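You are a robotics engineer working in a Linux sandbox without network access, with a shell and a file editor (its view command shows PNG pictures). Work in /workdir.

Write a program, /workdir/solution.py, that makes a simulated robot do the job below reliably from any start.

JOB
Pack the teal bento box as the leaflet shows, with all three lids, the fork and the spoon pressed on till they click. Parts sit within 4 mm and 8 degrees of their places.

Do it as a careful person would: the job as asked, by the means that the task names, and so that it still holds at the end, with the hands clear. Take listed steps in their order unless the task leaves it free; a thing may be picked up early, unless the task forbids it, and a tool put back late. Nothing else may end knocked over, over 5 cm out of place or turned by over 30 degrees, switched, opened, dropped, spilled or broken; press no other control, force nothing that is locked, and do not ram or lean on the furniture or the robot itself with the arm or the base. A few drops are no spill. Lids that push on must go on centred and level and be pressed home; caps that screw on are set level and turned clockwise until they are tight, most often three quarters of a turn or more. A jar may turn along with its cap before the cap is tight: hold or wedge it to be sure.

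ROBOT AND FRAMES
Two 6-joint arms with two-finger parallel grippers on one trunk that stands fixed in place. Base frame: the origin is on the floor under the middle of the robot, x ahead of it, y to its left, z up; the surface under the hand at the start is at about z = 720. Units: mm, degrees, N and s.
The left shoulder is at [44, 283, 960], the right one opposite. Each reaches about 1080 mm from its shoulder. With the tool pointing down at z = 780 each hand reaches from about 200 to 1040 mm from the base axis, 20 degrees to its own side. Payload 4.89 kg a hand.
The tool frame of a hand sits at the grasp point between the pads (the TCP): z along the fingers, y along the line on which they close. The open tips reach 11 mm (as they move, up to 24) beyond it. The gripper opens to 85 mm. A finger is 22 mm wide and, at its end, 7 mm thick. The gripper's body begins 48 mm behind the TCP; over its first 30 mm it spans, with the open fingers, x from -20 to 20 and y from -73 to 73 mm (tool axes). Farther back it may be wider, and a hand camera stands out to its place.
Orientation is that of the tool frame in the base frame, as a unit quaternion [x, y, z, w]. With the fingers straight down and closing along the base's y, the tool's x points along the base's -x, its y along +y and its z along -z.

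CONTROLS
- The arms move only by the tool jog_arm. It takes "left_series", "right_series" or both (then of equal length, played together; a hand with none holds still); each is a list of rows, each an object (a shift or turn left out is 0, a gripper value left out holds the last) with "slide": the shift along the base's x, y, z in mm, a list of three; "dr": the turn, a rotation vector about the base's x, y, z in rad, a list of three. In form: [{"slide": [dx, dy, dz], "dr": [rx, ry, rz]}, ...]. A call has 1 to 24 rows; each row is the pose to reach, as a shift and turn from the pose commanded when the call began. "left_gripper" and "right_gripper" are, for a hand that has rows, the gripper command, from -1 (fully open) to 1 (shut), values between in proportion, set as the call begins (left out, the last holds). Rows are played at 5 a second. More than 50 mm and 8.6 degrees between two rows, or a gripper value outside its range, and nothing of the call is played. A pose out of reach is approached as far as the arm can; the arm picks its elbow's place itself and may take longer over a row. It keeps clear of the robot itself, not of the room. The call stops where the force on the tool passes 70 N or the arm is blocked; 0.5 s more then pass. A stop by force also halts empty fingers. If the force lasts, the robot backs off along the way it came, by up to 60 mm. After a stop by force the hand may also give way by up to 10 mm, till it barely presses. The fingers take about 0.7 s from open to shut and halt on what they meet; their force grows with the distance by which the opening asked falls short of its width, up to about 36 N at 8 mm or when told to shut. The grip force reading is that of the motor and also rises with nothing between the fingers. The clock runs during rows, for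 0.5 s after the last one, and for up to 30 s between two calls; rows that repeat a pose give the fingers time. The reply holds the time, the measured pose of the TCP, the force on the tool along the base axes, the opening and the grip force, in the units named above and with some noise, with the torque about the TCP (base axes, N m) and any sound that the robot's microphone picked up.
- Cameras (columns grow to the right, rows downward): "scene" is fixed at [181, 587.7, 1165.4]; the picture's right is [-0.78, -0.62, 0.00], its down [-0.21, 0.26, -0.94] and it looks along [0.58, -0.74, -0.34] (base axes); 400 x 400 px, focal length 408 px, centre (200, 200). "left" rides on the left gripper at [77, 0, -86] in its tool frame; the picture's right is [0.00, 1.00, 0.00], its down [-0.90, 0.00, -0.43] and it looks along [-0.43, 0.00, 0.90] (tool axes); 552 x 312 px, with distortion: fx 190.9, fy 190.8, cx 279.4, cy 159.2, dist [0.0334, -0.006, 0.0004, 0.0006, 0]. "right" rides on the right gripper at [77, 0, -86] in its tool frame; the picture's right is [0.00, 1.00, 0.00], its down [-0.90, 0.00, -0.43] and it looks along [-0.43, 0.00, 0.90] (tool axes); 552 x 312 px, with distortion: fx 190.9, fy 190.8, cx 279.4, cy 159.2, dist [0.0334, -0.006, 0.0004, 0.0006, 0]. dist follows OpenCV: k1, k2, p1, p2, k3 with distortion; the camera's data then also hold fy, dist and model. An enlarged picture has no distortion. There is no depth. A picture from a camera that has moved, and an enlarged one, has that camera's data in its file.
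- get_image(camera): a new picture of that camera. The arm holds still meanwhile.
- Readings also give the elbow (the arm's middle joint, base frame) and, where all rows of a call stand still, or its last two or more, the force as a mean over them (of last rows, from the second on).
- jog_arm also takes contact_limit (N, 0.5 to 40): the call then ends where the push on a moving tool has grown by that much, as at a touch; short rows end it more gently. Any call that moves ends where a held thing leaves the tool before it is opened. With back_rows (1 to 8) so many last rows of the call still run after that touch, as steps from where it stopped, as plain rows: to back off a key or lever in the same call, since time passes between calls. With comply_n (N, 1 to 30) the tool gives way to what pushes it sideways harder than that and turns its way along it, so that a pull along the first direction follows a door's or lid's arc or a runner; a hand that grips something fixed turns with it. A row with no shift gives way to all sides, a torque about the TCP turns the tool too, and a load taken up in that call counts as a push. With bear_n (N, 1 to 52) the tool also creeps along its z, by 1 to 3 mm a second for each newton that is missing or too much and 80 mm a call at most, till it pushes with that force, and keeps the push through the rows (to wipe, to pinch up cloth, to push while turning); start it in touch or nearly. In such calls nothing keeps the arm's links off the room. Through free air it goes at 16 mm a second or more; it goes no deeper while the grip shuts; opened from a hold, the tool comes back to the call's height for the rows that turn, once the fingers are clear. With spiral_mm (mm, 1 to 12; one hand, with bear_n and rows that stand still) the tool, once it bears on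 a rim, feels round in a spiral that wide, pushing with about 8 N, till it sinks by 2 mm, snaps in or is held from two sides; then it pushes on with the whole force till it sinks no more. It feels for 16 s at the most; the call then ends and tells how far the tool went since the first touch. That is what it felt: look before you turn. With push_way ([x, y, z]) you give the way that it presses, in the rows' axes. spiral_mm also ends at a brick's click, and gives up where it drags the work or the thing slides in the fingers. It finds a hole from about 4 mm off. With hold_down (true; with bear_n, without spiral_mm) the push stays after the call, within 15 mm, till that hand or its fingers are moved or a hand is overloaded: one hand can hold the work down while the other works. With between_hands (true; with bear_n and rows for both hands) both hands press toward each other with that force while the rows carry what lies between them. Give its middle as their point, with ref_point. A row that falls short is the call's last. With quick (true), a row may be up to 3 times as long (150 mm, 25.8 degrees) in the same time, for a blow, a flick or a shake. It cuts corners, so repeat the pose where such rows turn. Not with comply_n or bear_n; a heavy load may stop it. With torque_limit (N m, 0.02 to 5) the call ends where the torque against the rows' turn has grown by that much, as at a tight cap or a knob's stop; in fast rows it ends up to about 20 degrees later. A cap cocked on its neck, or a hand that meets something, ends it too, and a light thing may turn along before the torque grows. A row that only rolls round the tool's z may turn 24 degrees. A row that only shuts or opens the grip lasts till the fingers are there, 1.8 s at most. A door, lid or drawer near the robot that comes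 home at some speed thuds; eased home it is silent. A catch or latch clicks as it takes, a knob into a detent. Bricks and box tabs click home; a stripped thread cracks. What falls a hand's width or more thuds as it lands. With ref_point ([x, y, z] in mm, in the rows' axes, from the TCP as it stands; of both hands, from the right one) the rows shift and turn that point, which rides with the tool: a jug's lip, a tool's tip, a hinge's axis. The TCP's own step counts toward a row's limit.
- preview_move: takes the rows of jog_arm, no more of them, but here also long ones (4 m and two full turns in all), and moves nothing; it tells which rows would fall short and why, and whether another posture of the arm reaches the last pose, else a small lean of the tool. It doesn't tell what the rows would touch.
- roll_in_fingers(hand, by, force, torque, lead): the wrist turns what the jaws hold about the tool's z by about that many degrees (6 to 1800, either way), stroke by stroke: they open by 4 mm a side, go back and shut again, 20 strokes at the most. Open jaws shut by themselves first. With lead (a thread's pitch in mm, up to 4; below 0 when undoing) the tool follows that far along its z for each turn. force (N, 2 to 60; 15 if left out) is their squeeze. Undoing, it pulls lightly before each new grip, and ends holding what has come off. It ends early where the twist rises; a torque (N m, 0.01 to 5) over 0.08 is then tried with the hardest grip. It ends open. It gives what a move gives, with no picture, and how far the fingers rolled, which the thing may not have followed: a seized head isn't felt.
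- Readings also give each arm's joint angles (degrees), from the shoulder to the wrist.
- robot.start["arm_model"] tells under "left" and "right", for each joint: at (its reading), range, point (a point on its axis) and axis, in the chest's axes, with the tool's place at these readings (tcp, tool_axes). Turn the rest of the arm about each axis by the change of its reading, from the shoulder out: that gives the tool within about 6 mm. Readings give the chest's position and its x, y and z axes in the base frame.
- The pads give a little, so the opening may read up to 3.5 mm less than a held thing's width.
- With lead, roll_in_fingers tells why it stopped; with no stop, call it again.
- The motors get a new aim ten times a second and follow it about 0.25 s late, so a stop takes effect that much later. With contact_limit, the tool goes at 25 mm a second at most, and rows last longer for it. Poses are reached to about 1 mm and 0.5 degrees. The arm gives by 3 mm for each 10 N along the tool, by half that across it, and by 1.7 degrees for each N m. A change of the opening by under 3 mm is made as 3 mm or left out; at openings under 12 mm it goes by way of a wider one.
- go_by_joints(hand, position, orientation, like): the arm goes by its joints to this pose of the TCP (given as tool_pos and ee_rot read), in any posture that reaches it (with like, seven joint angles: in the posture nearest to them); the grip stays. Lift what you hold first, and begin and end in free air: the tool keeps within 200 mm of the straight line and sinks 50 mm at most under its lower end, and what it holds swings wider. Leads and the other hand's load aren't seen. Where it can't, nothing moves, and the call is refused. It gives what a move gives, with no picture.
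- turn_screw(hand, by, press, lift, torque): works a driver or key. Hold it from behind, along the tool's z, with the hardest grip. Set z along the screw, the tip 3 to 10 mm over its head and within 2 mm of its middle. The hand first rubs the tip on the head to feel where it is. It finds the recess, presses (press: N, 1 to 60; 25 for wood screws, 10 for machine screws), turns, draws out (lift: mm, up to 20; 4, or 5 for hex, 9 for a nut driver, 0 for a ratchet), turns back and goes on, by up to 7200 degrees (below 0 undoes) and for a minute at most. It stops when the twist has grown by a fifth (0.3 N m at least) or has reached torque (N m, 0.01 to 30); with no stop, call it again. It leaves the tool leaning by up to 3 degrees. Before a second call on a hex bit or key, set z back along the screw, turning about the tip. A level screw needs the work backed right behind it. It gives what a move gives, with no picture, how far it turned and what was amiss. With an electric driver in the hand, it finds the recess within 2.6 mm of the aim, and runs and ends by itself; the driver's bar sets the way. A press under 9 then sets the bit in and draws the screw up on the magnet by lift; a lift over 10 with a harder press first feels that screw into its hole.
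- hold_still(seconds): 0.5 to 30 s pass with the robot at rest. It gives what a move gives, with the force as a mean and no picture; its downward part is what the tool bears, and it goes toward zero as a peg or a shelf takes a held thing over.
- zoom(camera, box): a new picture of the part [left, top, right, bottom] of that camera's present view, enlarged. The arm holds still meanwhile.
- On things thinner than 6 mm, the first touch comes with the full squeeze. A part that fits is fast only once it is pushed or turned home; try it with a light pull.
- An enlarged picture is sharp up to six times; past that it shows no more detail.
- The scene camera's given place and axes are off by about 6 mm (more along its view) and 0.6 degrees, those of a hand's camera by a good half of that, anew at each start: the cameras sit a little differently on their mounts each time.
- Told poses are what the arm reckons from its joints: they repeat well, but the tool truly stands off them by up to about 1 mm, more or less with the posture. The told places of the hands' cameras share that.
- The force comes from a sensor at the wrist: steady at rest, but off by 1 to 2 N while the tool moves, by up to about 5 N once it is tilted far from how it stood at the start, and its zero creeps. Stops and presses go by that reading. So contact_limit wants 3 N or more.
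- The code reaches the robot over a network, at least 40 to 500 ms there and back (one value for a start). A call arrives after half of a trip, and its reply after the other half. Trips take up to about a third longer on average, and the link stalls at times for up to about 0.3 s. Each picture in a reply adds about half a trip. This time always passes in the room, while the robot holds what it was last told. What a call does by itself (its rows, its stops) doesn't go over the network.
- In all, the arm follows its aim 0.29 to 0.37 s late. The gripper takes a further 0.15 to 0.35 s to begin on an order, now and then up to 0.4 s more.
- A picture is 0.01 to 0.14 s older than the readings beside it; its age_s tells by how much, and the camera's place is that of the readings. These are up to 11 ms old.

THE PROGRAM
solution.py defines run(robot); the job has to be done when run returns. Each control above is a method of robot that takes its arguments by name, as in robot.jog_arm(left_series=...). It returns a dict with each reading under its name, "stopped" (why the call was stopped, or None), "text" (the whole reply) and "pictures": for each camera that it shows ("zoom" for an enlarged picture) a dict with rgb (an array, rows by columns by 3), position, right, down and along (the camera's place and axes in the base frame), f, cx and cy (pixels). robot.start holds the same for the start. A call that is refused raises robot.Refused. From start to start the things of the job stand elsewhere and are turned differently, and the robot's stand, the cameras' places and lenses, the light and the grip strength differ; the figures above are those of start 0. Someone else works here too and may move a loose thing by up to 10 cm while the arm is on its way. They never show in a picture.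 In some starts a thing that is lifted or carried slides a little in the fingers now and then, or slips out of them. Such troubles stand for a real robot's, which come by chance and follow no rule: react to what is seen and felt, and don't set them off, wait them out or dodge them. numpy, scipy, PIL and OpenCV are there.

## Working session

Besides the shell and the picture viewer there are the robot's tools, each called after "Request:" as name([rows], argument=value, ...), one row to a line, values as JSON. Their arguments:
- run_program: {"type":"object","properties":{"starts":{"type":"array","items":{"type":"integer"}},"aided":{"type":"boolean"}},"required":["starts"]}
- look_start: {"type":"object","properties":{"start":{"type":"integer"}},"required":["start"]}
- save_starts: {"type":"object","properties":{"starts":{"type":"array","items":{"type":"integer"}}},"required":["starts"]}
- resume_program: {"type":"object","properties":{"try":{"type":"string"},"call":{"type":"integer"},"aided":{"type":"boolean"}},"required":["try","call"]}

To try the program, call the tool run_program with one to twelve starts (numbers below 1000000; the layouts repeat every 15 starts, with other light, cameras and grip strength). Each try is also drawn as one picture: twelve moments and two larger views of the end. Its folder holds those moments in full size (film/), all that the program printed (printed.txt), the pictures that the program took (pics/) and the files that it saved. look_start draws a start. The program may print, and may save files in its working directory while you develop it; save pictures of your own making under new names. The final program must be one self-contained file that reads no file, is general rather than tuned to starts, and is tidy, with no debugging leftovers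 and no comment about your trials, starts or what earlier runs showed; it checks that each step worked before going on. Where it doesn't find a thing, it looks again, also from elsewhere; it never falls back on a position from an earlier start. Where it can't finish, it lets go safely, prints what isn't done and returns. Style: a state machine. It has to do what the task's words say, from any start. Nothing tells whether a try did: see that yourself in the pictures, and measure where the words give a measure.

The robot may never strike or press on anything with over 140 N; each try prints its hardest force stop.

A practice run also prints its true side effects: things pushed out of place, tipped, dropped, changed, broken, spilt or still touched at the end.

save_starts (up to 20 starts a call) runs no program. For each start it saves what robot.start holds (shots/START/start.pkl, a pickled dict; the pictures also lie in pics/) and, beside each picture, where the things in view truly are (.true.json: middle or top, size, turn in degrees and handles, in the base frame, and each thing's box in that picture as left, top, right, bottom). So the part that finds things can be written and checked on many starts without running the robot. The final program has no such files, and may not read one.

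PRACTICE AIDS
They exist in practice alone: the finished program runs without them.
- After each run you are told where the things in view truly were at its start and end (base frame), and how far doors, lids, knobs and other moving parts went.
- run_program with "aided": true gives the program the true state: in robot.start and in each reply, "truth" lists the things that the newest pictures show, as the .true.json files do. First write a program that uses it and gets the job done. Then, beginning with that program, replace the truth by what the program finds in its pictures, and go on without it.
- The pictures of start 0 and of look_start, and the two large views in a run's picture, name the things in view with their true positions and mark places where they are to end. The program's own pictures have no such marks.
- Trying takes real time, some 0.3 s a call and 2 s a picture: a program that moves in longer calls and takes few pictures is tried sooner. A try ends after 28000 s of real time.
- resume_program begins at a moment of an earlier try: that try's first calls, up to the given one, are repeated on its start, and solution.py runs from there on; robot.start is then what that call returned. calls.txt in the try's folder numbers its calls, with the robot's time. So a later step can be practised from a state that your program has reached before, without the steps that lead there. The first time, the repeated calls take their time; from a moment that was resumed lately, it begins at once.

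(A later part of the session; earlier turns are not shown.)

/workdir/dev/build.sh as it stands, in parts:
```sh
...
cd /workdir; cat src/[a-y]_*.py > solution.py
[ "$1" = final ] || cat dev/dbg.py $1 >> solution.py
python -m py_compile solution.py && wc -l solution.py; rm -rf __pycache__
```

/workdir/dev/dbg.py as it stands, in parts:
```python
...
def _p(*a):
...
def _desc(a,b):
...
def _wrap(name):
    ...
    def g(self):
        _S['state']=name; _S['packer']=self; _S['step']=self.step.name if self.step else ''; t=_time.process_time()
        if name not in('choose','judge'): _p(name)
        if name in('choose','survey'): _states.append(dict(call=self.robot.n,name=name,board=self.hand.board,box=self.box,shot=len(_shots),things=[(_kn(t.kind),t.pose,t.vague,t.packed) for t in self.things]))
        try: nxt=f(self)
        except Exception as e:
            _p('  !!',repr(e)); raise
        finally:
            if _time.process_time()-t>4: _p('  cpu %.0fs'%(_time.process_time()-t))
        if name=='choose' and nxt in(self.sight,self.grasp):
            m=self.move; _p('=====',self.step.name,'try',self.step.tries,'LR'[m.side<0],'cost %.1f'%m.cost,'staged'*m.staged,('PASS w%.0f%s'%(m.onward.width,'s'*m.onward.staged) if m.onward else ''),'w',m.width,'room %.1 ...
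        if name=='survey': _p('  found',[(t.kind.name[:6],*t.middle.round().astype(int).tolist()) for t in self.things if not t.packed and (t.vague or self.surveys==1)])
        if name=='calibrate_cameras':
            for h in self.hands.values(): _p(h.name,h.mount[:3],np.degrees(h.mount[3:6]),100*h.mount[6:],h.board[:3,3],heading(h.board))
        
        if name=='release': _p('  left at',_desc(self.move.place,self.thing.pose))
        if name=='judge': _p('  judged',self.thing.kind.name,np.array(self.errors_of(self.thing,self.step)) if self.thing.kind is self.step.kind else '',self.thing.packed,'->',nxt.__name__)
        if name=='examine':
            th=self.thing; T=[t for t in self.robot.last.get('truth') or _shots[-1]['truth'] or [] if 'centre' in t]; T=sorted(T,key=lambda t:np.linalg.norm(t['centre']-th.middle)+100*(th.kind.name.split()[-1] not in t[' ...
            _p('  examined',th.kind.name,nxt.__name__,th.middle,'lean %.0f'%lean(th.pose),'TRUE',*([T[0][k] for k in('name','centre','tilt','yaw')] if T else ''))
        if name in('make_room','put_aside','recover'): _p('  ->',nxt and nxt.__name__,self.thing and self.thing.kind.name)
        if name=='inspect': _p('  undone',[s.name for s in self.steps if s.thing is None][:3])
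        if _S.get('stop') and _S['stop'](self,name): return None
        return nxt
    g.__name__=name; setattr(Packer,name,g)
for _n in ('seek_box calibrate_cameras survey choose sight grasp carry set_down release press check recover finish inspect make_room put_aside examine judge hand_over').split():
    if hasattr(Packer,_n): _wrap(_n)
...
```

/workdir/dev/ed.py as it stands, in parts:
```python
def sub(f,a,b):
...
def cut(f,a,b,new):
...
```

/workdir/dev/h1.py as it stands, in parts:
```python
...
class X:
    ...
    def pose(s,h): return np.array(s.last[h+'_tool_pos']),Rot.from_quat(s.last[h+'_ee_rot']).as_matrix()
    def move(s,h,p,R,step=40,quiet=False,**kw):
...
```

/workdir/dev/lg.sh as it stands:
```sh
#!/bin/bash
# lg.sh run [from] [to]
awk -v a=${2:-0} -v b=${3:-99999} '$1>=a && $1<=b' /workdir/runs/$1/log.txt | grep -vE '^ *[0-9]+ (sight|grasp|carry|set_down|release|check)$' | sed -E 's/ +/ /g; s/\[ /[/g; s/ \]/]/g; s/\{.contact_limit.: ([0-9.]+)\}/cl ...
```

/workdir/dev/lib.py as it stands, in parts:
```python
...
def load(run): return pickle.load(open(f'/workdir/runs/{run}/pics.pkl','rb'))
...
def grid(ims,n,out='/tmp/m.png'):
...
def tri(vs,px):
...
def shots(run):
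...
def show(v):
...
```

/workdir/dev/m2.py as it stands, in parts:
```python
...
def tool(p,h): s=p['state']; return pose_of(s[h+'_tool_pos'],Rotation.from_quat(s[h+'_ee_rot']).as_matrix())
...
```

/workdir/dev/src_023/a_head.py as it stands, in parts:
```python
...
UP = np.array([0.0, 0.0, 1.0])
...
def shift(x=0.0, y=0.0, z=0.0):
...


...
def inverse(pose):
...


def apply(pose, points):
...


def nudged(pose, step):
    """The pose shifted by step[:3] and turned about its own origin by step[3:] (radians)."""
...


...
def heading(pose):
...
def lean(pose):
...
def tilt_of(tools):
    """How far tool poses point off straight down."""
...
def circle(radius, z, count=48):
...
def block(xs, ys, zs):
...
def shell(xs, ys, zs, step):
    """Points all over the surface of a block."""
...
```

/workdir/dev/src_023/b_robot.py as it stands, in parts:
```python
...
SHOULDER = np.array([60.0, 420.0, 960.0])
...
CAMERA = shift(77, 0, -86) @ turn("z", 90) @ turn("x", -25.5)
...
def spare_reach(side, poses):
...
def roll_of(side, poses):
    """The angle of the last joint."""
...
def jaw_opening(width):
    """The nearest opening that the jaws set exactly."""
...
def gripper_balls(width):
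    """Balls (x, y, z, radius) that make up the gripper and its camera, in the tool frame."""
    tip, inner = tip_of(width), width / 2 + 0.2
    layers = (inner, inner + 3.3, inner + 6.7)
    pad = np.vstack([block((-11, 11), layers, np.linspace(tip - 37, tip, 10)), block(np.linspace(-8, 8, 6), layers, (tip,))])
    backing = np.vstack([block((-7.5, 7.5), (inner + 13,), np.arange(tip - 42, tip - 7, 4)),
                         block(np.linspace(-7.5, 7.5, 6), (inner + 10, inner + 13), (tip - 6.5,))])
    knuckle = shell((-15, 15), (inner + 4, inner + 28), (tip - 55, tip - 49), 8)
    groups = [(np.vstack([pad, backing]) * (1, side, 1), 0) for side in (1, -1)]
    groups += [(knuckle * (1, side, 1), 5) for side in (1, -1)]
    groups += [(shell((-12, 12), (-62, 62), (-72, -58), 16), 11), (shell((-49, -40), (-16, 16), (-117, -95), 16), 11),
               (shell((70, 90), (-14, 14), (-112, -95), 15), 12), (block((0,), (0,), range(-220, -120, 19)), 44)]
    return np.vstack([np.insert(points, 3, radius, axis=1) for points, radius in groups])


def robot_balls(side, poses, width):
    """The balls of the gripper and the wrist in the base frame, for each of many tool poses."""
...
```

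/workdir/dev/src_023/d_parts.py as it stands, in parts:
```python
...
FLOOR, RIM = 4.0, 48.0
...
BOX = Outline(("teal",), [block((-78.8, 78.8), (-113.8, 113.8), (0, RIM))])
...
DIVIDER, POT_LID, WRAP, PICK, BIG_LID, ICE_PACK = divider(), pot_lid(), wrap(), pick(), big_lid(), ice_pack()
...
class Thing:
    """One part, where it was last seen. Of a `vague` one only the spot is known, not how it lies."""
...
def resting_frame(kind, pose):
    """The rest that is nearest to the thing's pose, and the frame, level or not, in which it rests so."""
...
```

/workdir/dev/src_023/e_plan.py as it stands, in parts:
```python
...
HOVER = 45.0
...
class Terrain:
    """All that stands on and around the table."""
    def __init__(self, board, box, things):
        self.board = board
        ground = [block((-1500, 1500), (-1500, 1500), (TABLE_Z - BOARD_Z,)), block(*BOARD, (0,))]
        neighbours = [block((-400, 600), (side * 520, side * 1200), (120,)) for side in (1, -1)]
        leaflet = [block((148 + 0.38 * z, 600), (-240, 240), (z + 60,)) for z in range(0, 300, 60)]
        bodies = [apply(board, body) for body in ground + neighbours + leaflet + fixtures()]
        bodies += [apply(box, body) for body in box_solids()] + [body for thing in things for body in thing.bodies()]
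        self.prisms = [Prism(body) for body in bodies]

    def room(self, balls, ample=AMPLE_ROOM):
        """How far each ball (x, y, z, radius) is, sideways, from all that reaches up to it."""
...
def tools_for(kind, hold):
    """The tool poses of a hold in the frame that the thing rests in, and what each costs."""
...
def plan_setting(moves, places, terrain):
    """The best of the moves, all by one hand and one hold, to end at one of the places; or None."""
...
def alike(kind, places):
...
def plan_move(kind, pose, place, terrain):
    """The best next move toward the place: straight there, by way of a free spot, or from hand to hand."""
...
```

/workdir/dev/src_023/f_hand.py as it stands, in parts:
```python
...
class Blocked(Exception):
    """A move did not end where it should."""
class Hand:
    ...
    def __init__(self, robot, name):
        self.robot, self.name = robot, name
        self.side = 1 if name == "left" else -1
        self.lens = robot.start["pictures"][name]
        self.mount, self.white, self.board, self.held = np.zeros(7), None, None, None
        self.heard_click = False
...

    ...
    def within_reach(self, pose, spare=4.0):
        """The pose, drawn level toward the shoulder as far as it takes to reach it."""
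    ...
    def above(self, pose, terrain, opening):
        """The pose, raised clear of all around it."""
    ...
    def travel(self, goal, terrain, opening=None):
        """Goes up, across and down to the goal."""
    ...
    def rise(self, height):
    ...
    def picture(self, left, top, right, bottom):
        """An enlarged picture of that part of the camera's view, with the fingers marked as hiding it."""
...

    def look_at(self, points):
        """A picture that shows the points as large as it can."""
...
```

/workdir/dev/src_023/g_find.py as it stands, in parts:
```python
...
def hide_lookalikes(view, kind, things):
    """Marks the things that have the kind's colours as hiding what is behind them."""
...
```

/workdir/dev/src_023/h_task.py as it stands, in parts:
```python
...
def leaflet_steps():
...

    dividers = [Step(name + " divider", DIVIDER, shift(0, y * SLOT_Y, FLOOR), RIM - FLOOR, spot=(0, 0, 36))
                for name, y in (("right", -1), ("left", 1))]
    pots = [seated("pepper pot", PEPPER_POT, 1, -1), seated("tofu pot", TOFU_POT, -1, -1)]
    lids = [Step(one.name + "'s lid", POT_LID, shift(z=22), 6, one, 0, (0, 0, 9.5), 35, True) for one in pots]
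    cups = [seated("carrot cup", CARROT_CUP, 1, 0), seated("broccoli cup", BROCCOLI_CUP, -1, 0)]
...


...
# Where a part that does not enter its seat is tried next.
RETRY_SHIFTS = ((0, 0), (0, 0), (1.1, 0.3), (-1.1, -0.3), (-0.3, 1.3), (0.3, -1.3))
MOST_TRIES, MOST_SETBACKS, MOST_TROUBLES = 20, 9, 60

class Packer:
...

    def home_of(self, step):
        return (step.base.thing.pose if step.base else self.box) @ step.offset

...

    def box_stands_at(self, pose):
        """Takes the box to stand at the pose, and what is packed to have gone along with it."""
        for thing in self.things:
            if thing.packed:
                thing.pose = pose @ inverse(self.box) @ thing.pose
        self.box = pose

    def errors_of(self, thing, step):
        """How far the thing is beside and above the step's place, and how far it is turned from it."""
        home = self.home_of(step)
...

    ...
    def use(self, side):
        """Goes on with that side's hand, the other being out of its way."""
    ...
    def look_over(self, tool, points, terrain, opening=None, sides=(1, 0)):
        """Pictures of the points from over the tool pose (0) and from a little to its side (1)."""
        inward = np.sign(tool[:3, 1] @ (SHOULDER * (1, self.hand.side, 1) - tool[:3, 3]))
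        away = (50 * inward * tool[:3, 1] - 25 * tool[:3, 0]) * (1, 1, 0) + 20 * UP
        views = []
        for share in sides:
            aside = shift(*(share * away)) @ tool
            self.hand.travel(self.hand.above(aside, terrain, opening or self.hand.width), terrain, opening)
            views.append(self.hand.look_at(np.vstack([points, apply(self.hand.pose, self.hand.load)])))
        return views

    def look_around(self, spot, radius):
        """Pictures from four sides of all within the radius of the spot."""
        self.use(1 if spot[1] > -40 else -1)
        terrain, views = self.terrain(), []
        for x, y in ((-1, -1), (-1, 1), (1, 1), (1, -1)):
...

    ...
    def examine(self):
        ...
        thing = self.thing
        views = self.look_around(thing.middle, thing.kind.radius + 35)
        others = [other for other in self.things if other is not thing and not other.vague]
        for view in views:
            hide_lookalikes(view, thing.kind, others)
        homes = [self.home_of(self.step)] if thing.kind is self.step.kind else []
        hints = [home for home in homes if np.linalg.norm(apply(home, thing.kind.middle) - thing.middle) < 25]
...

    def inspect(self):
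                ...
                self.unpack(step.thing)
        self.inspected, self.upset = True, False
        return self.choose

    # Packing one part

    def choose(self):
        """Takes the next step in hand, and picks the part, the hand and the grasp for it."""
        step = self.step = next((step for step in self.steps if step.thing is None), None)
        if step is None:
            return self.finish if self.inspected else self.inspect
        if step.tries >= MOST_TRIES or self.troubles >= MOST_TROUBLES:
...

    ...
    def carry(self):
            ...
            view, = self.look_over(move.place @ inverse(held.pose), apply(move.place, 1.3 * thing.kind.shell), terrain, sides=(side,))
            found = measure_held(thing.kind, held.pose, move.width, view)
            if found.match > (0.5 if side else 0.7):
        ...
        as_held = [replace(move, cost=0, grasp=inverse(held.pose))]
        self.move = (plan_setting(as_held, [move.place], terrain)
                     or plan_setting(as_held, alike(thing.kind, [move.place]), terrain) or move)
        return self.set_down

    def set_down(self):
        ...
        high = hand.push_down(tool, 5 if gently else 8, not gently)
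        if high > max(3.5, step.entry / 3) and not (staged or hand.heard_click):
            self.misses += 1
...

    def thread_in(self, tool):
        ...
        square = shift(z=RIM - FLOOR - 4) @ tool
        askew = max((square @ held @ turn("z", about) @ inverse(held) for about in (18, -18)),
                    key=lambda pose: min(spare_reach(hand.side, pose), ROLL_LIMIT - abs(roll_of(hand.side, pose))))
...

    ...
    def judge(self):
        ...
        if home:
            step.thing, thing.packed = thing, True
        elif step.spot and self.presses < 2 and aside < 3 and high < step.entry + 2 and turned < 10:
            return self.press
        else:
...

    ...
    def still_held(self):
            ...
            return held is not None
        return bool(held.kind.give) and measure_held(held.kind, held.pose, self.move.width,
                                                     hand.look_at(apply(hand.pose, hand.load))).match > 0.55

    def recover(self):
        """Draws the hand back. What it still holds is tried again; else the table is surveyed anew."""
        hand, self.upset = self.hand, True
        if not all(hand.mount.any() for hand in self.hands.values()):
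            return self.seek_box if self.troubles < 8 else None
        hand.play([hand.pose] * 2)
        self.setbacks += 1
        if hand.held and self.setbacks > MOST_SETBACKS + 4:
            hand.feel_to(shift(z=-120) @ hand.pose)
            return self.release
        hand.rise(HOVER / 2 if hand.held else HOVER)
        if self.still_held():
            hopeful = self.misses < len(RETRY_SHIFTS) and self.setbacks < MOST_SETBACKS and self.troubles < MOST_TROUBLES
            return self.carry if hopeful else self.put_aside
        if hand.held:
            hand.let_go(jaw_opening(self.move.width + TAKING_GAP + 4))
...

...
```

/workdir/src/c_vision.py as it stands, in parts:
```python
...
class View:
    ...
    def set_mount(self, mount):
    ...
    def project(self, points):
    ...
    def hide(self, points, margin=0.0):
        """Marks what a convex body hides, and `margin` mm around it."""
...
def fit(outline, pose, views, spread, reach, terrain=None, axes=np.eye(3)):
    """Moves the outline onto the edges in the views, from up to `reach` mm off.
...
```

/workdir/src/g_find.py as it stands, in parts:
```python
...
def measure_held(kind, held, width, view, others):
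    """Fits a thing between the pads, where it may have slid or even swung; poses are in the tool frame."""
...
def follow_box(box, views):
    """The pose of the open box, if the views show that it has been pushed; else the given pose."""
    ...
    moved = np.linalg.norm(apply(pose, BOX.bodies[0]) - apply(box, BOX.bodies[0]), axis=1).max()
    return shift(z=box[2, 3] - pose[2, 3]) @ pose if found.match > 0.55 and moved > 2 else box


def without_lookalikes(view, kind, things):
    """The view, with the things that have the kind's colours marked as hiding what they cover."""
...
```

```bash
cd /workdir && cat dev/lib.py; cat > /tmp/a.py <<'E'
import pickle,sys
for r in sys.argv[1:]:
    S=pickle.load(open(f'/workdir/runs/{r}/shots.pkl','rb')); last=None
    for i,s in enumerate(S):
        for t in s['truth'] or []:
            if 'box' in t['name'] and 'lid' not in t['name']:
                k=(t.get('centre'),t.get('yaw'))
                if k!=last: print(r,i,s['call'],s['state'],t['name'],k)
                last=k
E
python /tmp/a.py 023_start25 023_start26 023_start34 | cut -c1-150 | head -40
```

```text
import pickle,sys,numpy as np,cv2
np.set_printoptions(precision=2,suppress=True,linewidth=160)
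import glob
for _f in sorted(glob.glob('/workdir/src/[a-y]_*.py')): exec(compile(open(_f).read(),_f,'exec'))
def load(run): return pickle.load(open(f'/workdir/runs/{run}/pics.pkl','rb'))
def draw(view,outline,pose,reach=2,s=1):
    im=(np.clip(view.rgb,0,1)*255).astype('u1')[...,::-1].copy()
    im[view.clear<1]=im[view.clear<1]//2+np.array([60,0,60],'u1')
    im=cv2.resize(im,None,fx=s,fy=s)
    sp,_,_=outline_points(outline,pose,view)
    for u in view.project(apply(pose,sp)): cv2.circle(im,tuple(int(round((a+.5)*s-.5)) for a in u),0,(255,255,255),1+(s>1))
    e=find_edges(outline,pose,view,reach)
    for u in e['pixels']: cv2.circle(im,tuple(int(round((a+.5)*s-.5)) for a in u),0,(0,0,0),1)
    return im
def grid(ims,n,out='/tmp/m.png'):
    H=max(i.shape[0] for i in ims);W=max(i.shape[1] for i in ims)
    o=np.zeros((H*((len(ims)+n-1)//n),W*n,3),np.uint8)
    for k,i in enumerate(ims): o[k//n*H:k//n*H+i.shape[0],k%n*W:k%n*W+i.shape[1]]=i
    cv2.imwrite(out,o)
def mortho(view,pose,xr,yr,s=4,grid=10):
    import ortho
    p=dict(position=view.eye,right=view.pose[:3,0],down=view.pose[:3,1],along=view.pose[:3,2],f=view.focal,cx=view.centre[0]+.5,cy=view.centre[1]+.5,rgb=(np.clip(view.rgb,0,1)*255).astype('u1'))
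    return ortho.ortho(p,pose[:3,3],pose[:3,0],pose[:3,1],xr,yr,s,grid)
def shapefit(mk,shape0,sspread,pose0,pspread,views,mount=None,reaches=(10,6,3,1.5,1,1),mspread=None):
    """fit shape params + pose (+ mount); outline points are re-linearised via the shape's numeric derivative"""
    ns=len(shape0); x=np.r_[np.zeros(6),shape0,mount if mount is not None else []]
    prior=np.r_[np.zeros(6),shape0,np.zeros(6) if mount is not None else []]
    sp=np.r_[pspread,sspread,([4,4,4,.01,.01,.01] if mspread is None else mspread) if mount is not None else []]
    for reach in reaches:
        if mount is not None:
            for v in views: v.set_mount(x[-6:])
        o=mk(*x[6:6+ns]); pose=nudged(pose0,x[:6])
        E=[find_edges(o,pose,v,reach) for v in views]
        V0=np.vstack(list(o.bodies)+list(o.loops)); D=[]
        for k in range(ns):
            y=x[6:6+ns].copy(); y[k]+=1e-3; o2=mk(*y); D.append((np.vstack(list(o2.bodies)+list(o2.loops))-V0)/1e-3)
        DE=[]
        for e in E:
            d=np.linalg.norm(e['spots'][:,None]-V0,axis=2)
            # on a segment between two vertices: find the pair
            W=np.zeros_like(d)
            for i in range(len(d)):
                c=np.argsort(d[i])[:min(len(V0),250)]; a=c[0]
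                u=V0[c]-V0[a]; L=np.linalg.norm(u,axis=1)+1e-9; t=np.clip(u@(e['spots'][i]-V0[a])/L**2,0,1)
                r=np.linalg.norm(V0[a]+t[:,None]*u-e['spots'][i],axis=1); j=np.argmin(r)
                W[i,a]+=1-t[j]; W[i,c[j]]+=t[j]
            DE.append(np.array([W@dk for dk in D]).reshape(ns,len(d),3))
        x0=x.copy()
        def err(x):
            out=[]
            for v,e,de in zip(views,E,DE):
                if mount is not None: v.set_mount(x[-6:])
                e2=dict(e); e2['spots']=e['spots']+np.tensordot(x[6:6+ns]-x0[6:6+ns],de,1)
                out.append(edge_errors(e2,nudged(pose0,x[:6]),v))
            return np.concatenate(out)
        x=solve(err,x,sp,reach/2,prior)
    r=err(x)
    return nudged(pose0,x[:6]),x[6:6+ns],x[6+ns:],(np.median(abs(r)),len(r),sum(e['seen'] for e in E))
M0=np.r_[-1.05,-0.05,-4.3,np.radians([.125,-.37,-.18]),0.0005]
def mkview(p,h='right',m=M0,white=np.ones(3)):
    v=View(p,p['state'][h+'_tool_pos'],m,white); v.w=p['state'][h+'_grip_width']; return v
def tri(vs,px):
    A=np.zeros((3,3));b=np.zeros(3);L=[]
    for v,u in zip(vs,px):
        d=unit(v.pose[:3,:3]@np.r_[(np.array(u)-v.centre)/v.focal,1]); Q=np.eye(3)-np.outer(d,d); A+=Q;b+=Q@v.eye;L.append((Q,v.eye))
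    x=np.linalg.solve(A,b); return x,[round(float(np.linalg.norm(Q@(x-e))),2) for Q,e in L]
def shots(run):
    out=[]
    for s in pickle.load(open(f'/workdir/runs/{run}/shots.pkl','rb')):
        p=dict(s['p']); p['rgb']=cv2.imdecode(p['jpg'],1)
        v=View(p,s['pos'],s['mount'],s['white']); v.width=s['w']; v.hand=s['hand']; v.call=s['call']; v.truth=s["truth"]; v.state=s["state"]
        for body in finger_bodies(v.width): v.hide(apply(v.tool,body),1.5)
        out.append(v)
    return out
def show(v):
    im=(np.clip(v.rgb,0,1)*255).astype('u1')[...,::-1].copy(); im[v.clear<1]=im[v.clear<1]//2+np.array([60,0,60],'u1'); return im
023_start25 0 4 seek_box green box divider ([867.0, 365.0, 747.0], -90.0)
023_start25 0 4 seek_box green box divider ([867.0, 330.0, 747.0], -90.0)
023_start25 1 6 calibrate_cameras green box divider ([867.0, 365.0, 747.0], -90.0)
023_start25 1 6 calibrate_cameras green box divider ([867.0, 330.0, 747.0], -90.0)
023_start25 2 8 calibrate_cameras green box divider ([867.0, 365.0, 747.0], -90.0)
023_start25 2 8 calibrate_cameras green box divider ([867.0, 330.0, 747.0], -90.0)
023_start25 3 11 calibrate_cameras green box divider ([867.0, 365.0, 747.0], -90.0)
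023_start25 3 11 calibrate_cameras green box divider ([867.0, 330.0, 747.0], -90.0)
023_start25 4 13 calibrate_cameras green box divider ([867.0, 365.0, 747.0], -90.0)
023_start25 4 13 calibrate_cameras green box divider ([867.0, 330.0, 747.0], -90.0)
023_start25 5 15 calibrate_cameras green box divider ([867.0, 365.0, 747.0], -90.0)
023_start25 5 15 calibrate_cameras green box divider ([867.0, 330.0, 747.0], -90.0)
023_start25 6 19 calibrate_cameras green box divider ([867.0, 365.0, 747.0], -90.0)
023_start25 6 19 calibrate_cameras green box divider ([867.0, 330.0, 747.0], -90.0)
023_start25 7 21 calibrate_cameras green box divider ([867.0, 365.0, 747.0], -90.0)
023_start25 7 21 calibrate_cameras green box divider ([867.0, 330.0, 747.0], -90.0)
023_start25 8 24 calibrate_cameras green box divider ([867.0, 365.0, 747.0], -90.0)
023_start25 8 24 calibrate_cameras green box divider ([867.0, 330.0, 747.0], -90.0)
023_start25 9 26 calibrate_cameras green box divider ([867.0, 365.0, 747.0], -90.0)
023_start25 9 26 calibrate_cameras green box divider ([867.0, 330.0, 747.0], -90.0)
023_start25 10 28 calibrate_cameras green box divider ([867.0, 365.0, 747.0], -90.0)
023_start25 10 28 calibrate_cameras green box divider ([867.0, 330.0, 747.0], -90.0)
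023_start25 11 30 survey green box divider ([867.0, 365.0, 747.0], -90.0)
023_start25 11 30 survey green box divider ([867.0, 330.0, 747.0], -90.0)
023_start25 12 32 survey green box divider ([867.0, 365.0, 747.0], -90.0)
023_start25 12 32 survey green box divider ([867.0, 330.0, 747.0], -90.0)
023_start25 13 34 survey green box divider ([867.0, 365.0, 747.0], -90.0)
023_start25 13 34 survey green box divider ([867.0, 330.0, 747.0], -90.0)
023_start25 14 36 survey green box divider ([867.0, 365.0, 747.0], -90.0)
023_start25 14 36 survey green box divider ([867.0, 330.0, 747.0], -90.0)
023_start25 15 41 survey green box divider ([867.0, 365.0, 747.0], -90.0)
023_start25 15 41 survey green box divider ([867.0, 330.0, 747.0], -90.0)
023_start25 16 43 survey green box divider ([867.0, 365.0, 747.0], -90.0)
023_start25 16 43 survey green box divider ([867.0, 330.0, 747.0], -90.0)
023_start25 17 45 survey green box divider ([867.0, 365.0, 747.0], -90.0)
023_start25 17 45 survey green box divider ([867.0, 330.0, 747.0], -90.0)
023_start25 18 47 survey green box divider ([867.0, 365.0, 747.0], -90.0)
023_start25 18 47 survey green box divider ([867.0, 330.0, 747.0], -90.0)
023_start25 19 50 sight green box divider ([867.0, 365.0, 747.0], -90.0)
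023_start25 19 50 sight green box divider ([867.0, 330.0, 747.0], -90.0)Traceback (most recent call last):
  File "/tmp/a.py", line 8, in <module>
    if k!=last: print(r,i,s['call'],s['state'],t['name'],k)
                ~~~~~^^^^^^^^^^^^^^^^^^^^^^^^^^^^^^^^^^^^^^
BrokenPipeError: [Errno 32] Broken pipe
```

```bash
cd /workdir && cat > /tmp/a.py <<'E'
import sys; sys.path.insert(0,'/workdir/dev')
from lib import *
for r in sys.argv[1:]:
    V=shots(r); S=pickle.load(open(f'/workdir/runs/{r}/states.pkl','rb')); F=pickle.load(open(f'/workdir/runs/{r}/fits.pkl','rb'))
    box=[s for s in S if s['name']=='choose'][0]
    print(r,box['box'][:3,3],heading(box['box']))
    for i,v in enumerate(V):
        if v.state in('carry','check') and v.call<125:
            f=[f for f in F if f['views']==[i] and f['kind']=='DIVIDER']
            if f and v.state=='carry': v.hide(apply(f[0]['pose'],DIVIDER.points),2)
            g=fit(BOX,box['box'],[v],(8,8,0,0,0,4),6)
            print(' ',i,v.call,v.state,v.hand[0],g.pose[:2,3]-box['box'][:2,3],'%.2f'%(heading(g.pose)-heading(box['box'])),'m %.2f sh %.2f'%(g.match,g.shown))
E
python /tmp/a.py 023_start25 023_start26 | cut -c1-150 | head -40
```

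```text
023_start25 [846.82 -30.99 729.06] 0.0598605895214105
  21 57 carry l [8.39 1.41] -0.18 m 0.85 sh 0.70
  22 66 carry l [2.14 4.18] 0.36 m 0.88 sh 0.68
  23 75 carry l [0.2 4. ] -0.07 m 0.95 sh 0.70
  24 84 carry l [0.12 3.66] -0.03 m 0.97 sh 0.71
  25 93 carry l [1.57 3.47] -0.01 m 0.87 sh 0.70
  26 102 carry l [1.42 3.58] -0.02 m 0.88 sh 0.70
023_start26 [896.87 -81.15 729.12] -0.07375605605536115
  21 60 carry l [ 1.71 -0.89] 0.17 m 0.67 sh 0.42
  22 69 carry l [ 0.86 -1.23] -0.03 m 0.72 sh 0.42
  23 78 check l [-0.16  0.82] -0.00 m 0.92 sh 0.50
  24 80 check l [ 1.32 -2.67] 0.21 m 1.00 sh 0.25
  31 101 carry l [ 8.53 -0.  ] -0.08 m 0.66 sh 0.72
  32 110 carry l [ 8.22 -0.04] -0.04 m 0.66 sh 0.72
  33 119 check l [-0.45 -1.13] -1.61 m 0.32 sh 0.55
  34 121 check l [ 1.83 -0.46] 0.10 m 0.70 sh 0.31
```

```bash
cd /workdir && cat > /tmp/e.py <<'E'
import sys; sys.path.insert(0,'/workdir/dev')
from ed import *
H='src/h_task.py'; F='src/f_hand.py'; G='src/g_find.py'
cut(F,'    def look_at(self, points):',None,'''    def pixels_of(self, points, pose):
        """Where the points lie in the camera's whole view when the tool is at the pose."""
        local = apply(inverse(pose @ CAMERA @ nudged(np.eye(4), self.mount)), points)
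        return local[:, :2] / np.maximum(local[:, 2:], 30) * self.lens["f"] + (self.lens["cx"], self.lens["cy"])

    def drawn_back(self, pose, points):
        """The pose, raised and shifted toward the camera's side until the view takes in all the points."""
        for _ in range(6):
            pixels = self.pixels_of(points, pose)
            if np.all((pixels > 0) & (pixels < self.view_size)):
                break
            pose = self.within_reach(shift(*(8 * pose[:2, 0]), 10) @ pose)
        return pose

    def look_at(self, points):
        """A picture that shows the points as large as it can."""
        pixels = self.pixels_of(points, self.pose)
        low, high = np.clip([pixels.min(axis=0), pixels.max(axis=0)], 0, self.view_size)
        half = np.clip(np.max((high - low + 8) / self.view_size), 0.2, 0.8) * self.view_size / 2
        middle = np.clip((low + high) / 2, half, self.view_size - half)
        return self.picture(*(middle - half), *(middle + half))
''')
sub(F,'''        self.mount, self.white,''','''        self.view_size = np.array(np.shape(self.lens["rgb"])[1::-1])
        self.mount, self.white,''')
sub(H,'''            aside = shift(*(share * away)) @ tool
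            self.hand.travel(self.hand.above(aside, terrain, opening or self.hand.width), terrain, opening)
            views.append(self.hand.look_at(np.vstack([points, apply(self.hand.pose, self.hand.load)])))
''','''            over = hand.above(shift(*(share * away)) @ tool, terrain, opening or hand.width)
            hand.travel(over if hand.held else hand.drawn_back(over, points), terrain, opening)
            views.append(hand.look_at(np.vstack([points, apply(hand.pose, hand.load)])))
''')
sub(H,'''        inward = np.sign(tool[:3, 1] @ (SHOULDER * (1, self.hand.side, 1) - tool[:3, 3]))
''','''        hand, views = self.hand, []
        inward = np.sign(tool[:3, 1] @ (SHOULDER * (1, hand.side, 1) - tool[:3, 3]))
''')
sub(H,'''* (1, 1, 0) + 20 * UP
        views = []
''','''* (1, 1, 0) + 20 * UP
''')
sub(H,'''        """Pictures from four sides of all within the radius of the spot."""
        self.use(1 if spot[1] > -40 else -1)
''','''        """Pictures from four sides of all within the radius of the spot, by an empty hand."""
        self.use(-self.hand.side if self.hand.held else 1 if spot[1] > -40 else -1)
''')
sub(H,'''        views = self.look_around(thing.middle, thing.kind.radius + 35)
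        others = [other for other in self.things if other is not thing and not other.vague]
        for view in views:
            hide_lookalikes(view, thing.kind, others)
''','''        views = self.look_around(thing.middle, thing.kind.radius + 35)
        others = self.others_than(thing)
        views = [without_lookalikes(view, thing.kind, others) for view in views]
''')
sub(H,'''    def home_of(self, step):''','''    def others_than(self, thing):
        return [other for other in self.things if other is not thing and not other.vague]

    def next_step(self):
        return next((step for step in self.steps if step.thing is None), None)

    def home_of(self, step):''')
sub(H,'step = self.step = next((step for step in self.steps if step.thing is None), None)','step = self.step = self.next_step()')
sub(H,'found = measure_held(thing.kind, held.pose, move.width, view)','found = measure_held(thing.kind, held.pose, move.width, view, self.others_than(thing))')
sub(H,'''        return bool(held.kind.give) and measure_held(held.kind, held.pose, self.move.width,
                                                     hand.look_at(apply(hand.pose, hand.load))).match > 0.55
''','''        if not held.kind.give:
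            return False
        view = hand.look_at(apply(hand.pose, hand.load))
        return measure_held(held.kind, held.pose, self.move.width, view, self.others_than(self.thing)).match > 0.55
''')
sub(H,'''        self.move = (plan_setting(as_held, [move.place], terrain)
                     or plan_setting(as_held, alike(thing.kind, [move.place]), terrain) or move)
        return self.set_down
''','''        setting = plan_setting(as_held, [move.place], terrain) or plan_setting(as_held, alike(thing.kind, [move.place]), terrain)
        slip = move.grasp @ held.pose
        if setting is None and (np.linalg.norm(apply(slip, thing.kind.middle) - thing.kind.middle) > 3 or lean(slip) > 4):
            self.setbacks += 3
            raise Blocked("the " + thing.kind.name + " has slid too far in the fingers")
        self.move = setting or move
        return self.set_down
''')
sub(H,'if high > max(3.5, step.entry / 3) and','if high > 0.75 * (step.entry - step.short) and')
sub(H,'FLOOR), RIM - FLOOR, spot=(0, 0, 36))','FLOOR), 36, spot=(0, 0, 36))')
sub(H,'shift(z=22), 6, one','shift(z=22), 6.5, one')
sub(H,'for about in (18, -18)','for about in (22, -22)')
sub(H,'RETRY_SHIFTS = ((0, 0), (0, 0), (1.1, 0.3), (-1.1, -0.3), (-0.3, 1.3), (0.3, -1.3))',
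      'RETRY_SHIFTS = ((0, 0), (0, 0), (0, 1.2), (0, -1.2), (1.3, 0.5), (-1.3, -0.5), (-0.5, 2.2), (0.5, -2.2))')
sub(H,'MOST_TRIES, MOST_SETBACKS, MOST_TROUBLES = 20, 9, 60','MOST_TRIES, MOST_SETBACKS, MOST_TROUBLES = 20, 9, 60')
cut(H,'    def box_stands_at(self, pose):','    def errors_of(','''    def box_stands_at(self, pose):
        """Takes the box to stand at the pose, and what is packed to have gone along with it."""
        change, self.box = pose @ inverse(self.box), pose
        for thing in self.things:
            if thing.packed:
                thing.pose = change @ thing.pose
        return change

''')
sub(H,'''        self.inspected, self.upset = True, False
        return self.choose
''','''        self.inspected, self.upset = True, False
        return self.judge if self.step and self.step is self.next_step() and self.thing is self.examined else self.choose

    def realign(self):
        """Has the free hand see whether a part that did not enter its seat has pushed the box."""
        views = self.look_around(self.box[:3, 3] + 35 * UP, 135)
        self.move.place = self.box_stands_at(follow_box(self.box, views)) @ self.move.place
        self.use(self.move.side)
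        return self.carry
''')
sub(H,'''            step.thing, thing.packed = thing, True
''','''            step.thing, thing.packed = thing, True
            self.upset |= aside > 1.5 and not (step.base or self.inspected)
''')
sub(H,'''        else:
            self.upset = True
        return self.choose
''','''        else:
            self.upset = not self.inspected
        return self.choose
''')
sub(H,'''            return self.carry if hopeful else self.put_aside
''','''            return self.put_aside if not hopeful else self.realign if self.misses and not self.move.staged else self.carry
''')
sub(H,'''        hand, self.upset = self.hand, True
        if not all(hand.mount.any() for hand in self.hands.values()):
            return self.seek_box if self.troubles < 8 else None
''','''        if not all(hand.mount.any() for hand in self.hands.values()):
            return self.seek_box if self.troubles < 8 else None
        self.upset = True
        if self.hands[-self.hand.side].held:
            self.hand.rise(HOVER)
            self.use(-self.hand.side)
        hand = self.hand
''')
sub(G,'found.match > 0.55 and moved > 2 else box','found.match > 0.55 and moved > 1.5 else box')
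sub('dev/dbg.py',"judge hand_over'","judge hand_over realign'")
sub('dev/dbg.py',"        if name=='inspect': _p(","        if name in('inspect','realign'): _p('  box',_desc(self.hand.board,self.box))\n        if name=='inspect': _p(")
E
python /tmp/e.py && dev/build.sh dev/x_stop.py; cat > /tmp/a.py <<'E'
import sys; sys.path.insert(0,'/workdir/dev')
from lib import *
S=pickle.load(open(f'/workdir/runs/023_start29/states.pkl','rb')); s=[s for s in S if s['name']=='choose'][-1]
th=[Thing(globals()[k],p,v,pk) for k,p,v,pk in s['things']]
B=s['board']
for t in th:
    if not t.packed: print(t.kind.name,apply(inverse(B),t.middle),t.vague,lean(t.pose))
for t in th:
  if t.kind is PICK and not t.packed:
    T=Terrain(B,s['box'],[o for o in th if o is not t])
    rest,frame=resting_frame(PICK,t.pose); print(inverse(B)@frame)
    for h in rest.holds:
        tools,base=tools_for(PICK,h)
        for side in(1,-1):
            P=frame@tools; reach=np.minimum(spare_reach(side,P),spare_reach(side,shift(z=45)@P)); roll=abs(roll_of(side,P))
            R=T.room(robot_balls(side,P,jaw_opening(h.width+5))); r=R.min(axis=1); ok=(reach>5)&(roll<166)
            if ok.any():
                i=np.argmax(np.where(ok,r,-99)); b=robot_balls(side,P[i:i+1],jaw_opening(h.width+5))[0][R[i].argmin()]
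                print(h.width,side,ok.sum(),'room %.1f'%r[i],'tilt %.0f'%tilt_of(P[i]),'ball',apply(inverse(B),b[:3]),b[3],'tool',apply(inverse(P[i]),b[:3]))
E
python /tmp/a.py
```

```text
2105 solution.py
big lid [  31.83 -280.36   16.96] False 0.2896503287558367
ice pack [-192.97  -92.94   10.24] False 1.000309906399375
spoon [-160.06 -276.31   11.72] False 1.283530731531893
fork [-100.02 -276.51   12.19] False 3.2414154772126493
pick [110.34  20.3    6.35] False 90.00000000165359
[[  0.27  -0.96   0.   110.34]
 [  0.96   0.27   0.    20.3 ]
 [ -0.     0.     1.    -0.  ]
 [  0.     0.     0.     1.  ]]
12.7 1 8 room -46.7 tilt 32 ball [183.67  51.81  70.03] 11.0 tool [-12. -62. -58.]
12.7 -1 30 room -6.5 tilt 24 ball [166.32  -9.59  85.27] 11.0 tool [-12. -62. -58.]
35 1 21 room -1.6 tilt 8 ball [ 82.35 -21.87  49.74] 5.0 tool [ 15.   -48.2  -27.08]
35 -1 34 room -5.8 tilt 16 ball [ 76.79 -14.07  49.82] 5.0 tool [ -7.5   42.2  -27.08]
3.5 1 4 room -42.8 tilt 32 ball [179.75  37.95  69.97] 11.0 tool [-12. -62. -58.]
3.5 -1 12 room -6.0 tilt 16 ball [78.02 -8.73 52.92] 5.0 tool [ 15.    23.2  -31.23]
```

```bash
cd /workdir && cat > /tmp/e.py <<'E'
import sys; sys.path.insert(0,'/workdir/dev')
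from ed import *
sub('src/b_robot.py','''    groups += [(shell((-12, 12), (-62, 62), (-72, -58), 16), 11), (shell((-49, -40), (-16, 16), (-117, -95), 16), 11),
               (shell((70, 90), (-14, 14), (-112, -95), 15), 12), (block((0,), (0,), range(-220, -120, 19)), 44)]
''','''    linkage = shell((-11, 11), (-52 - width / 8.5, 52 + width / 8.5), (-72, -58), 16)
    groups += [(linkage, 11), (shell((-49, -40), (-16, 16), (-117, -95), 16), 11),
               (shell((70, 90), (-14, 14), (-112, -95), 15), 12), (block((0,), (0,), range(-220, -120, 19)), 44)]
''')
sub('src/e_plan.py','(z + 60,)) for z in range(0, 300, 60)]','(z + 25,)) for z in range(0, 300, 25)]')
E
python /tmp/e.py; cat >> /tmp/a.py <<'E'
    pl=s['box']@shift(-37,75,4+4.2+8)
    m=plan_move(PICK,t.pose,pl,T); print(m and (m.cost,m.side,m.width,m.room,m.staged,tilt_of(t.pose@m.grasp),tilt_of(m.place@m.grasp)))
E
python /tmp/a.py | tail -8; sed -n 1,40p dev/leaf.py | cut -c1-200
```

```text
 [  0.     0.     0.     1.  ]]
12.7 1 8 room -21.8 tilt 32 ball [177.84  60.29  82.43] 11.0 tool [-11.   -54.08 -72.  ]
12.7 -1 30 room -5.8 tilt 40 ball [76.8   8.44 45.89] 5.0 tool [  0.   -29.05 -25.32]
35 1 21 room -1.6 tilt 8 ball [ 82.35 -21.87  49.74] 5.0 tool [ 15.   -48.2  -27.08]
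35 -1 34 room -5.8 tilt 16 ball [ 76.79 -14.07  49.82] 5.0 tool [ -7.5   42.2  -27.08]
3.5 1 4 room -17.5 tilt 32 ball [173.5   46.54  82.37] 11.0 tool [-11.   -53.65 -72.  ]
3.5 -1 12 room -6.0 tilt 16 ball [78.02 -8.73 52.92] 5.0 tool [ 15.    23.2  -31.23]
None
import pickle,cv2,numpy as np,sys
P=pickle.load(open(sys.argv[1]+'/pics.pkl','rb'))
f=950;W,H=1500,1120
out=np.zeros((H,W,3),np.uint8)
for k,p in P.items():
    if k[0]!='z':continue
    s=f/p['f']
    cx=(279.4-140)*f/190.9; cy=(159.2-20)*f/190.9
    M=np.array([[s,0,cx-s*p['cx']],[0,s,cy-s*p['cy']]])
    im=cv2.warpAffine(p['rgb'],M,(W,H)); m=cv2.warpAffine(np.ones(p['rgb'].shape[:2],np.uint8)*255,M,(W,H))==255
    out[m]=im[m]
cv2.imwrite('/tmp/leaf.png',out[::-1,::-1,::-1])
```

```bash
cd /workdir && cat > /tmp/b.py <<'E'
import sys; sys.path.insert(0,'/workdir/dev')
from lib import *
for r in sorted(glob.glob('/workdir/runs/023_*')):
    S=pickle.load(open(f'{r}/states.pkl','rb')); s=[s for s in S if s['name']=='choose'][0]; B=s['board']
    print(r[-2:],int(r[-2:])%15,B[:2,3].round(),[(apply(inverse(B)@p,PICK.middle).round().tolist(),round(heading(resting_frame(PICK,p)[1]))) for k,p,v,pk in s['things'] if k=='PICK'])
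E
python /tmp/b.py; W=150 dev/lg.sh 023_start29 205 300 | grep -E "=====|!!|found|examined" 
```

```text
22 7 [ 897. -130.] [([-206.0, 109.0, 5.0], -17), ([-200.0, 185.0, 5.0], -29)]
23 8 [797. -30.] [([-175.0, 98.0, 7.0], 156), ([-165.0, -23.0, 5.0], -176)]
25 10 [847. -31.] [([-142.0, -86.0, 6.0], -115), ([-192.0, 323.0, 6.0], -14)]
26 11 [897. -80.] [([-121.0, 381.0, 6.0], 156), ([-61.0, -141.0, 6.0], 108)]
27 12 [797. -29.] [([-101.0, -100.0, 7.0], 91), ([-16.0, 220.0, 6.0], -1)]
28 13 [ 797. -130.] [([25.0, 186.0, 7.0], -129), ([-212.0, 310.0, -3.0], -92)]
29 14 [797.  20.] [([-232.0, 67.0, -3.0], -75), ([109.0, 19.0, 8.0], 73)]
30 0 [ 797. -180.] [([-99.0, 197.0, 6.0], -56), ([-192.0, -7.0, 7.0], 7)]
31 1 [ 847. -130.] [([-77.0, 233.0, 5.0], 2), ([-11.0, 167.0, 6.0], -174)]
33 3 [797. -79.] [([20.0, 200.0, 6.0], 144), ([-7.0, 140.0, 7.0], 85)]
34 4 [847. -30.] [([-201.0, -126.0, 6.0], -4), ([-119.0, 83.0, 7.0], 85)]
35 5 [897. -80.] [([-88.0, 178.0, 7.0], -177), ([-116.0, -29.0, 6.0], -92)]
 207 ===== carrot cup try 1 L cost 5.4 w 47.5 room 14.0 tilt 2 0 [797.7 214.5 747.3]
 216 !! Blocked('row 7 (left hand): the held thing left the tool; the commanded pose is now the measured one')
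 237 found [('carrot', 807, 189, 749)]
 246 examined carrot cup judge [808. 188.4 747.] lean 0 TRUE yellow carrot cup [808.0, 189.0, 747.0] 0 -79.0
 254 ===== carrot cup try 3 L cost 5.7 w 47.5 room 14.0 tilt 0 0 [808. 188.4 747.]
 269 ===== broccoli cup try 1 L cost 5.8 w 47.5 room 14.0 tilt 2 0 [797.6 309.7 746.2]
 277 !! Blocked('row 9 (left hand): the held thing left the tool; the commanded pose is now the measured one')
 300 found [('brocco', 789, 235, 748)]
```

```bash
cd /workdir && cat > /tmp/b.py <<'E'
import sys; sys.path.insert(0,'/workdir/dev')
from lib import *
V=shots('023_start29'); S=pickle.load(open(f'/workdir/runs/023_start29/states.pkl','rb')); B=S[1]['board']
ims=[]
for i in (1,2,4,7,9,11):
    v=V[i]; im=show(v)
    for z in (-9,40,80,120,160):
        a=v.project(apply(B,[(148+.38*z,y,z) for y in np.linspace(-240,240,40)]))
        for u in a: cv2.circle(im,tuple(int(x) for x in u),1,(0,0,255),-1)
    ims.append(im)
ims=[im[::-1,::-1].copy() for im in ims]
grid(ims,3)
print([t for t in V[11].truth if 'pick' in t['name'] or 'leaf' in t['name']])
E
python /tmp/b.py; ls shots/14/pics
```

```text
[{'name': 'red food pick', 'centre': [906.0, 41.0, 735.0], 'size': [13.0, 13.0, 35.0], 'yaw': 165.0, 'tilt': 88, 'foot_top_z': [728.0, 742.0]}, {'name': 'red food pick', 'centre': [565.0, 86.0, 726.0], 'size': [13.0, 13.0, 35.0], 'yaw': -169.0, 'tilt': 88, 'foot_top_z': [716.0, 736.0]}]
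000_left.json
000_left.png
000_left.true.json
000_right.json
000_right.png
000_right.true.json
000_scene.json
000_scene.png
000_scene.true.json
```

View /tmp/m.png

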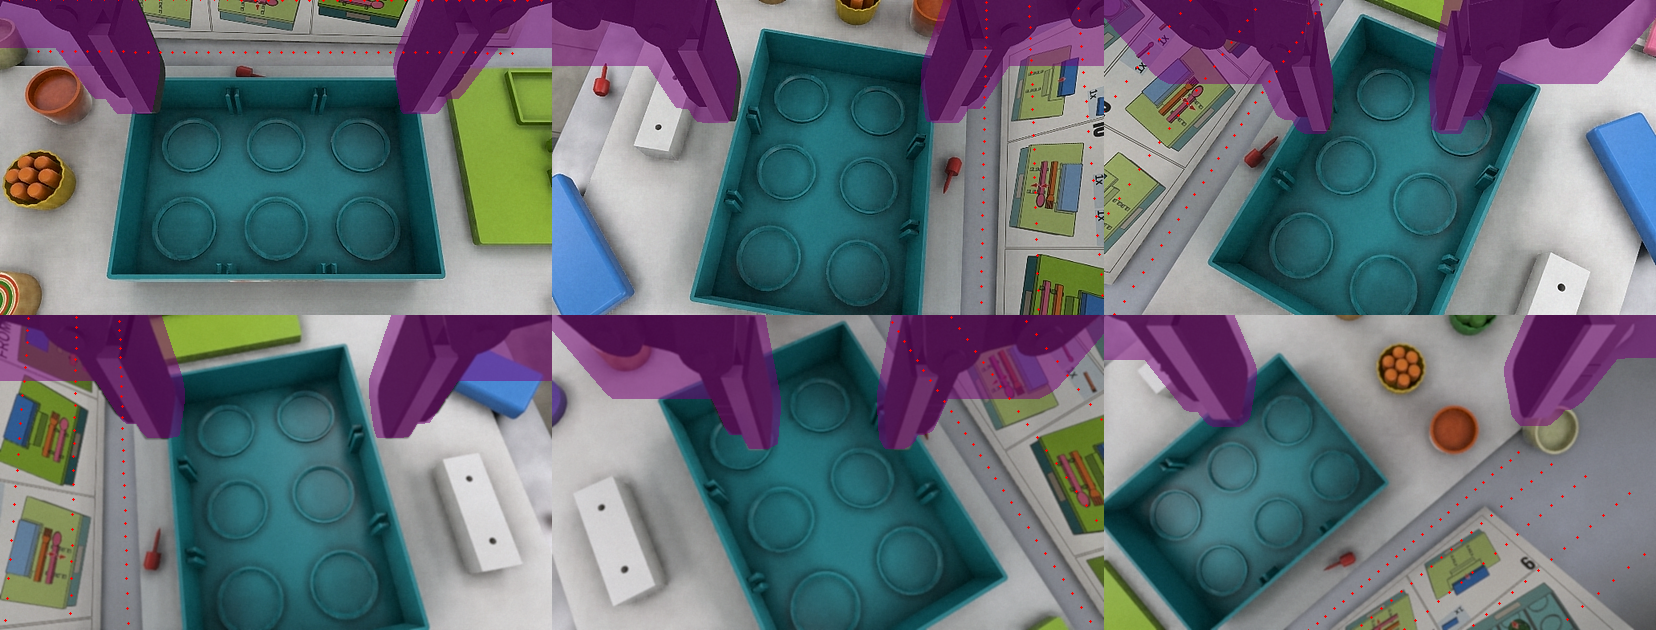

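```bash
cd /workdir && cat > dev/leaf2.py <<'E'
import sys; sys.path.insert(0,'/workdir/dev')
from lib import *
for run in sys.argv[1:]:
    V=shots(run); S=pickle.load(open(f'/workdir/runs/{run}/states.pkl','rb')); B=S[1]['board']
    M={v.hand:None for v in V}
    raw=pickle.load(open(f'/workdir/runs/{run}/shots.pkl','rb'))
    for s in raw[:25]:
        if s['mount'].any(): M[s['hand']]=s['mount']
    V=V[:19]
    for v in V: v.set_mount(M[v.hand])
    sift=cv2.SIFT_create(); K=[sift.detectAndCompute(cv2.cvtColor((np.clip(v.rgb,0,1)*255).astype('u1'),cv2.COLOR_RGB2GRAY),(v.clear>0).astype('u1')) for v in V]
    P=[]
    for i in range(len(V)):
        for j in range(i):
            if np.linalg.norm(V[i].eye-V[j].eye)<80: continue
            for m,n in cv2.BFMatcher().knnMatch(K[i][1],K[j][1],k=2):
                if m.distance<.7*n.distance:
                    x,e=tri([V[i],V[j]],[K[i][0][m.queryIdx].pt,K[j][0][m.trainIdx].pt])
                    x=apply(inverse(B),x)
                    if max(e)<0.8 and 130<x[0]<400 and x[2]>-15: P.append(x)
    P=np.array(P); w=np.ones(len(P))
    for _ in range(30):
        A=np.c_[np.ones(len(P)),P[:,2],P[:,1]]; c=np.linalg.lstsq(A*w[:,None],P[:,0]*w,rcond=None)[0]; r=A@c-P[:,0]; w=1/np.sqrt(1+(r/2)**2)
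    g=abs(r)<3; print(run,len(P),g.sum(),'x=%.1f+%.3f z+%.3f y'%tuple(c),P[g].min(0),P[g].max(0))
E
python dev/leaf2.py 023_start29 023_start22 023_start25 023_start30 023_start34
```

```text
023_start29 340 280 x=160.2+0.562 z+0.029 y [ 155.25 -211.     -3.35] [218.19 157.73 105.52]
023_start22 385 287 x=184.9+0.592 z+0.061 y [ 173.84 -151.89   -7.56] [263.37 239.93 115.7 ]
023_start25 273 214 x=192.7+0.568 z+0.097 y [ 184.65 -147.98    0.08] [251.68 213.14 111.54]
023_start30 441 349 x=173.8+0.590 z+-0.158 y [ 157.09 -198.03    2.42] [253.17 177.88 118.23]
023_start34 683 566 x=172.1+0.578 z+-0.119 y [ 160.21 -201.8    -0.74] [249.67 200.46 119.95]
```

View /workdir/shots/14/pics/000_scene.png

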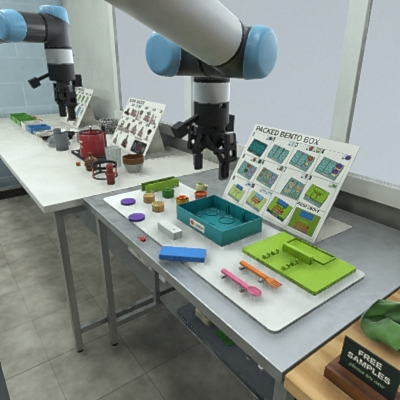

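```bash
cd /workdir && ls runs | tr '\n' ' ' | tail -c 700; echo; python dev/leaf2.py 023_start23 023_start26 023_start27 023_start28 023_start31 023_start33 023_start35 020_start17 020_start21 020_start16 2>&1 | cut -c1-150
```

```text
 013_start0 014_start0 014_start14 014_start9 015_start0 016_start1 016_start2 016_start3 016_start4 017_start1 017_start2 017_start3 017_start5 017_start6 018_start0 018_start1 018_start2 018_start3 018_start5 018_start6 019_start11 019_start2 019_start3 019_start5 019_start7 019_start8 020_start15 020_start16 020_start17 020_start18 020_start19 020_start20 020_start21 020_start24 021_start21 021_start36 021_start51 021_start66 021_start81 021_start96 022_start107 022_start122 022_start137 022_start32 022_start47 022_start62 022_start77 022_start92 023_start22 023_start23 023_start25 023_start26 023_start27 023_start28 023_start29 023_start30 023_start31 023_start33 023_start34 023_start35 
023_start23 640 521 x=169.4+0.577 z+-0.013 y [ 169.51 -166.52    3.34] [237.03 217.39 113.28]
023_start26 310 238 x=198.8+0.544 z+0.105 y [ 179.92 -242.23   -4.53] [255.91 135.18 101.94]
023_start27 209 176 x=198.9+0.581 z+0.059 y [ 197.64 -151.19   -1.05] [260.76 197.14 112.79]
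023_start28 620 505 x=177.9+0.561 z+-0.061 y [ 172.5  -178.12   -4.14] [255.99 213.27 127.58]
023_start31 437 292 x=169.3+0.550 z+-0.041 y [ 166.15 -147.44    4.62] [236.94 219.6  119.78]
023_start33 503 383 x=163.3+0.562 z+-0.101 y [ 146.07 -226.51   -2.7 ] [242.46 152.31 119.28]
023_start35 245 192 x=197.5+0.568 z+0.136 y [ 164.49 -246.77   -0.46] [256.55 113.16 102.3 ]
Traceback (most recent call last):
  File "/workdir/dev/leaf2.py", line 4, in <module>
    V=shots(run); S=pickle.load(open(f'/workdir/runs/{run}/states.pkl','rb')); B=S[1]['board']
                                ~~~~^^^^^^^^^^^^^^^^^^^^^^^^^^^^^^^^^^^^^^^^
FileNotFoundError: [Errno 2] No such file or directory: '/workdir/runs/020_start17/states.pkl'
```

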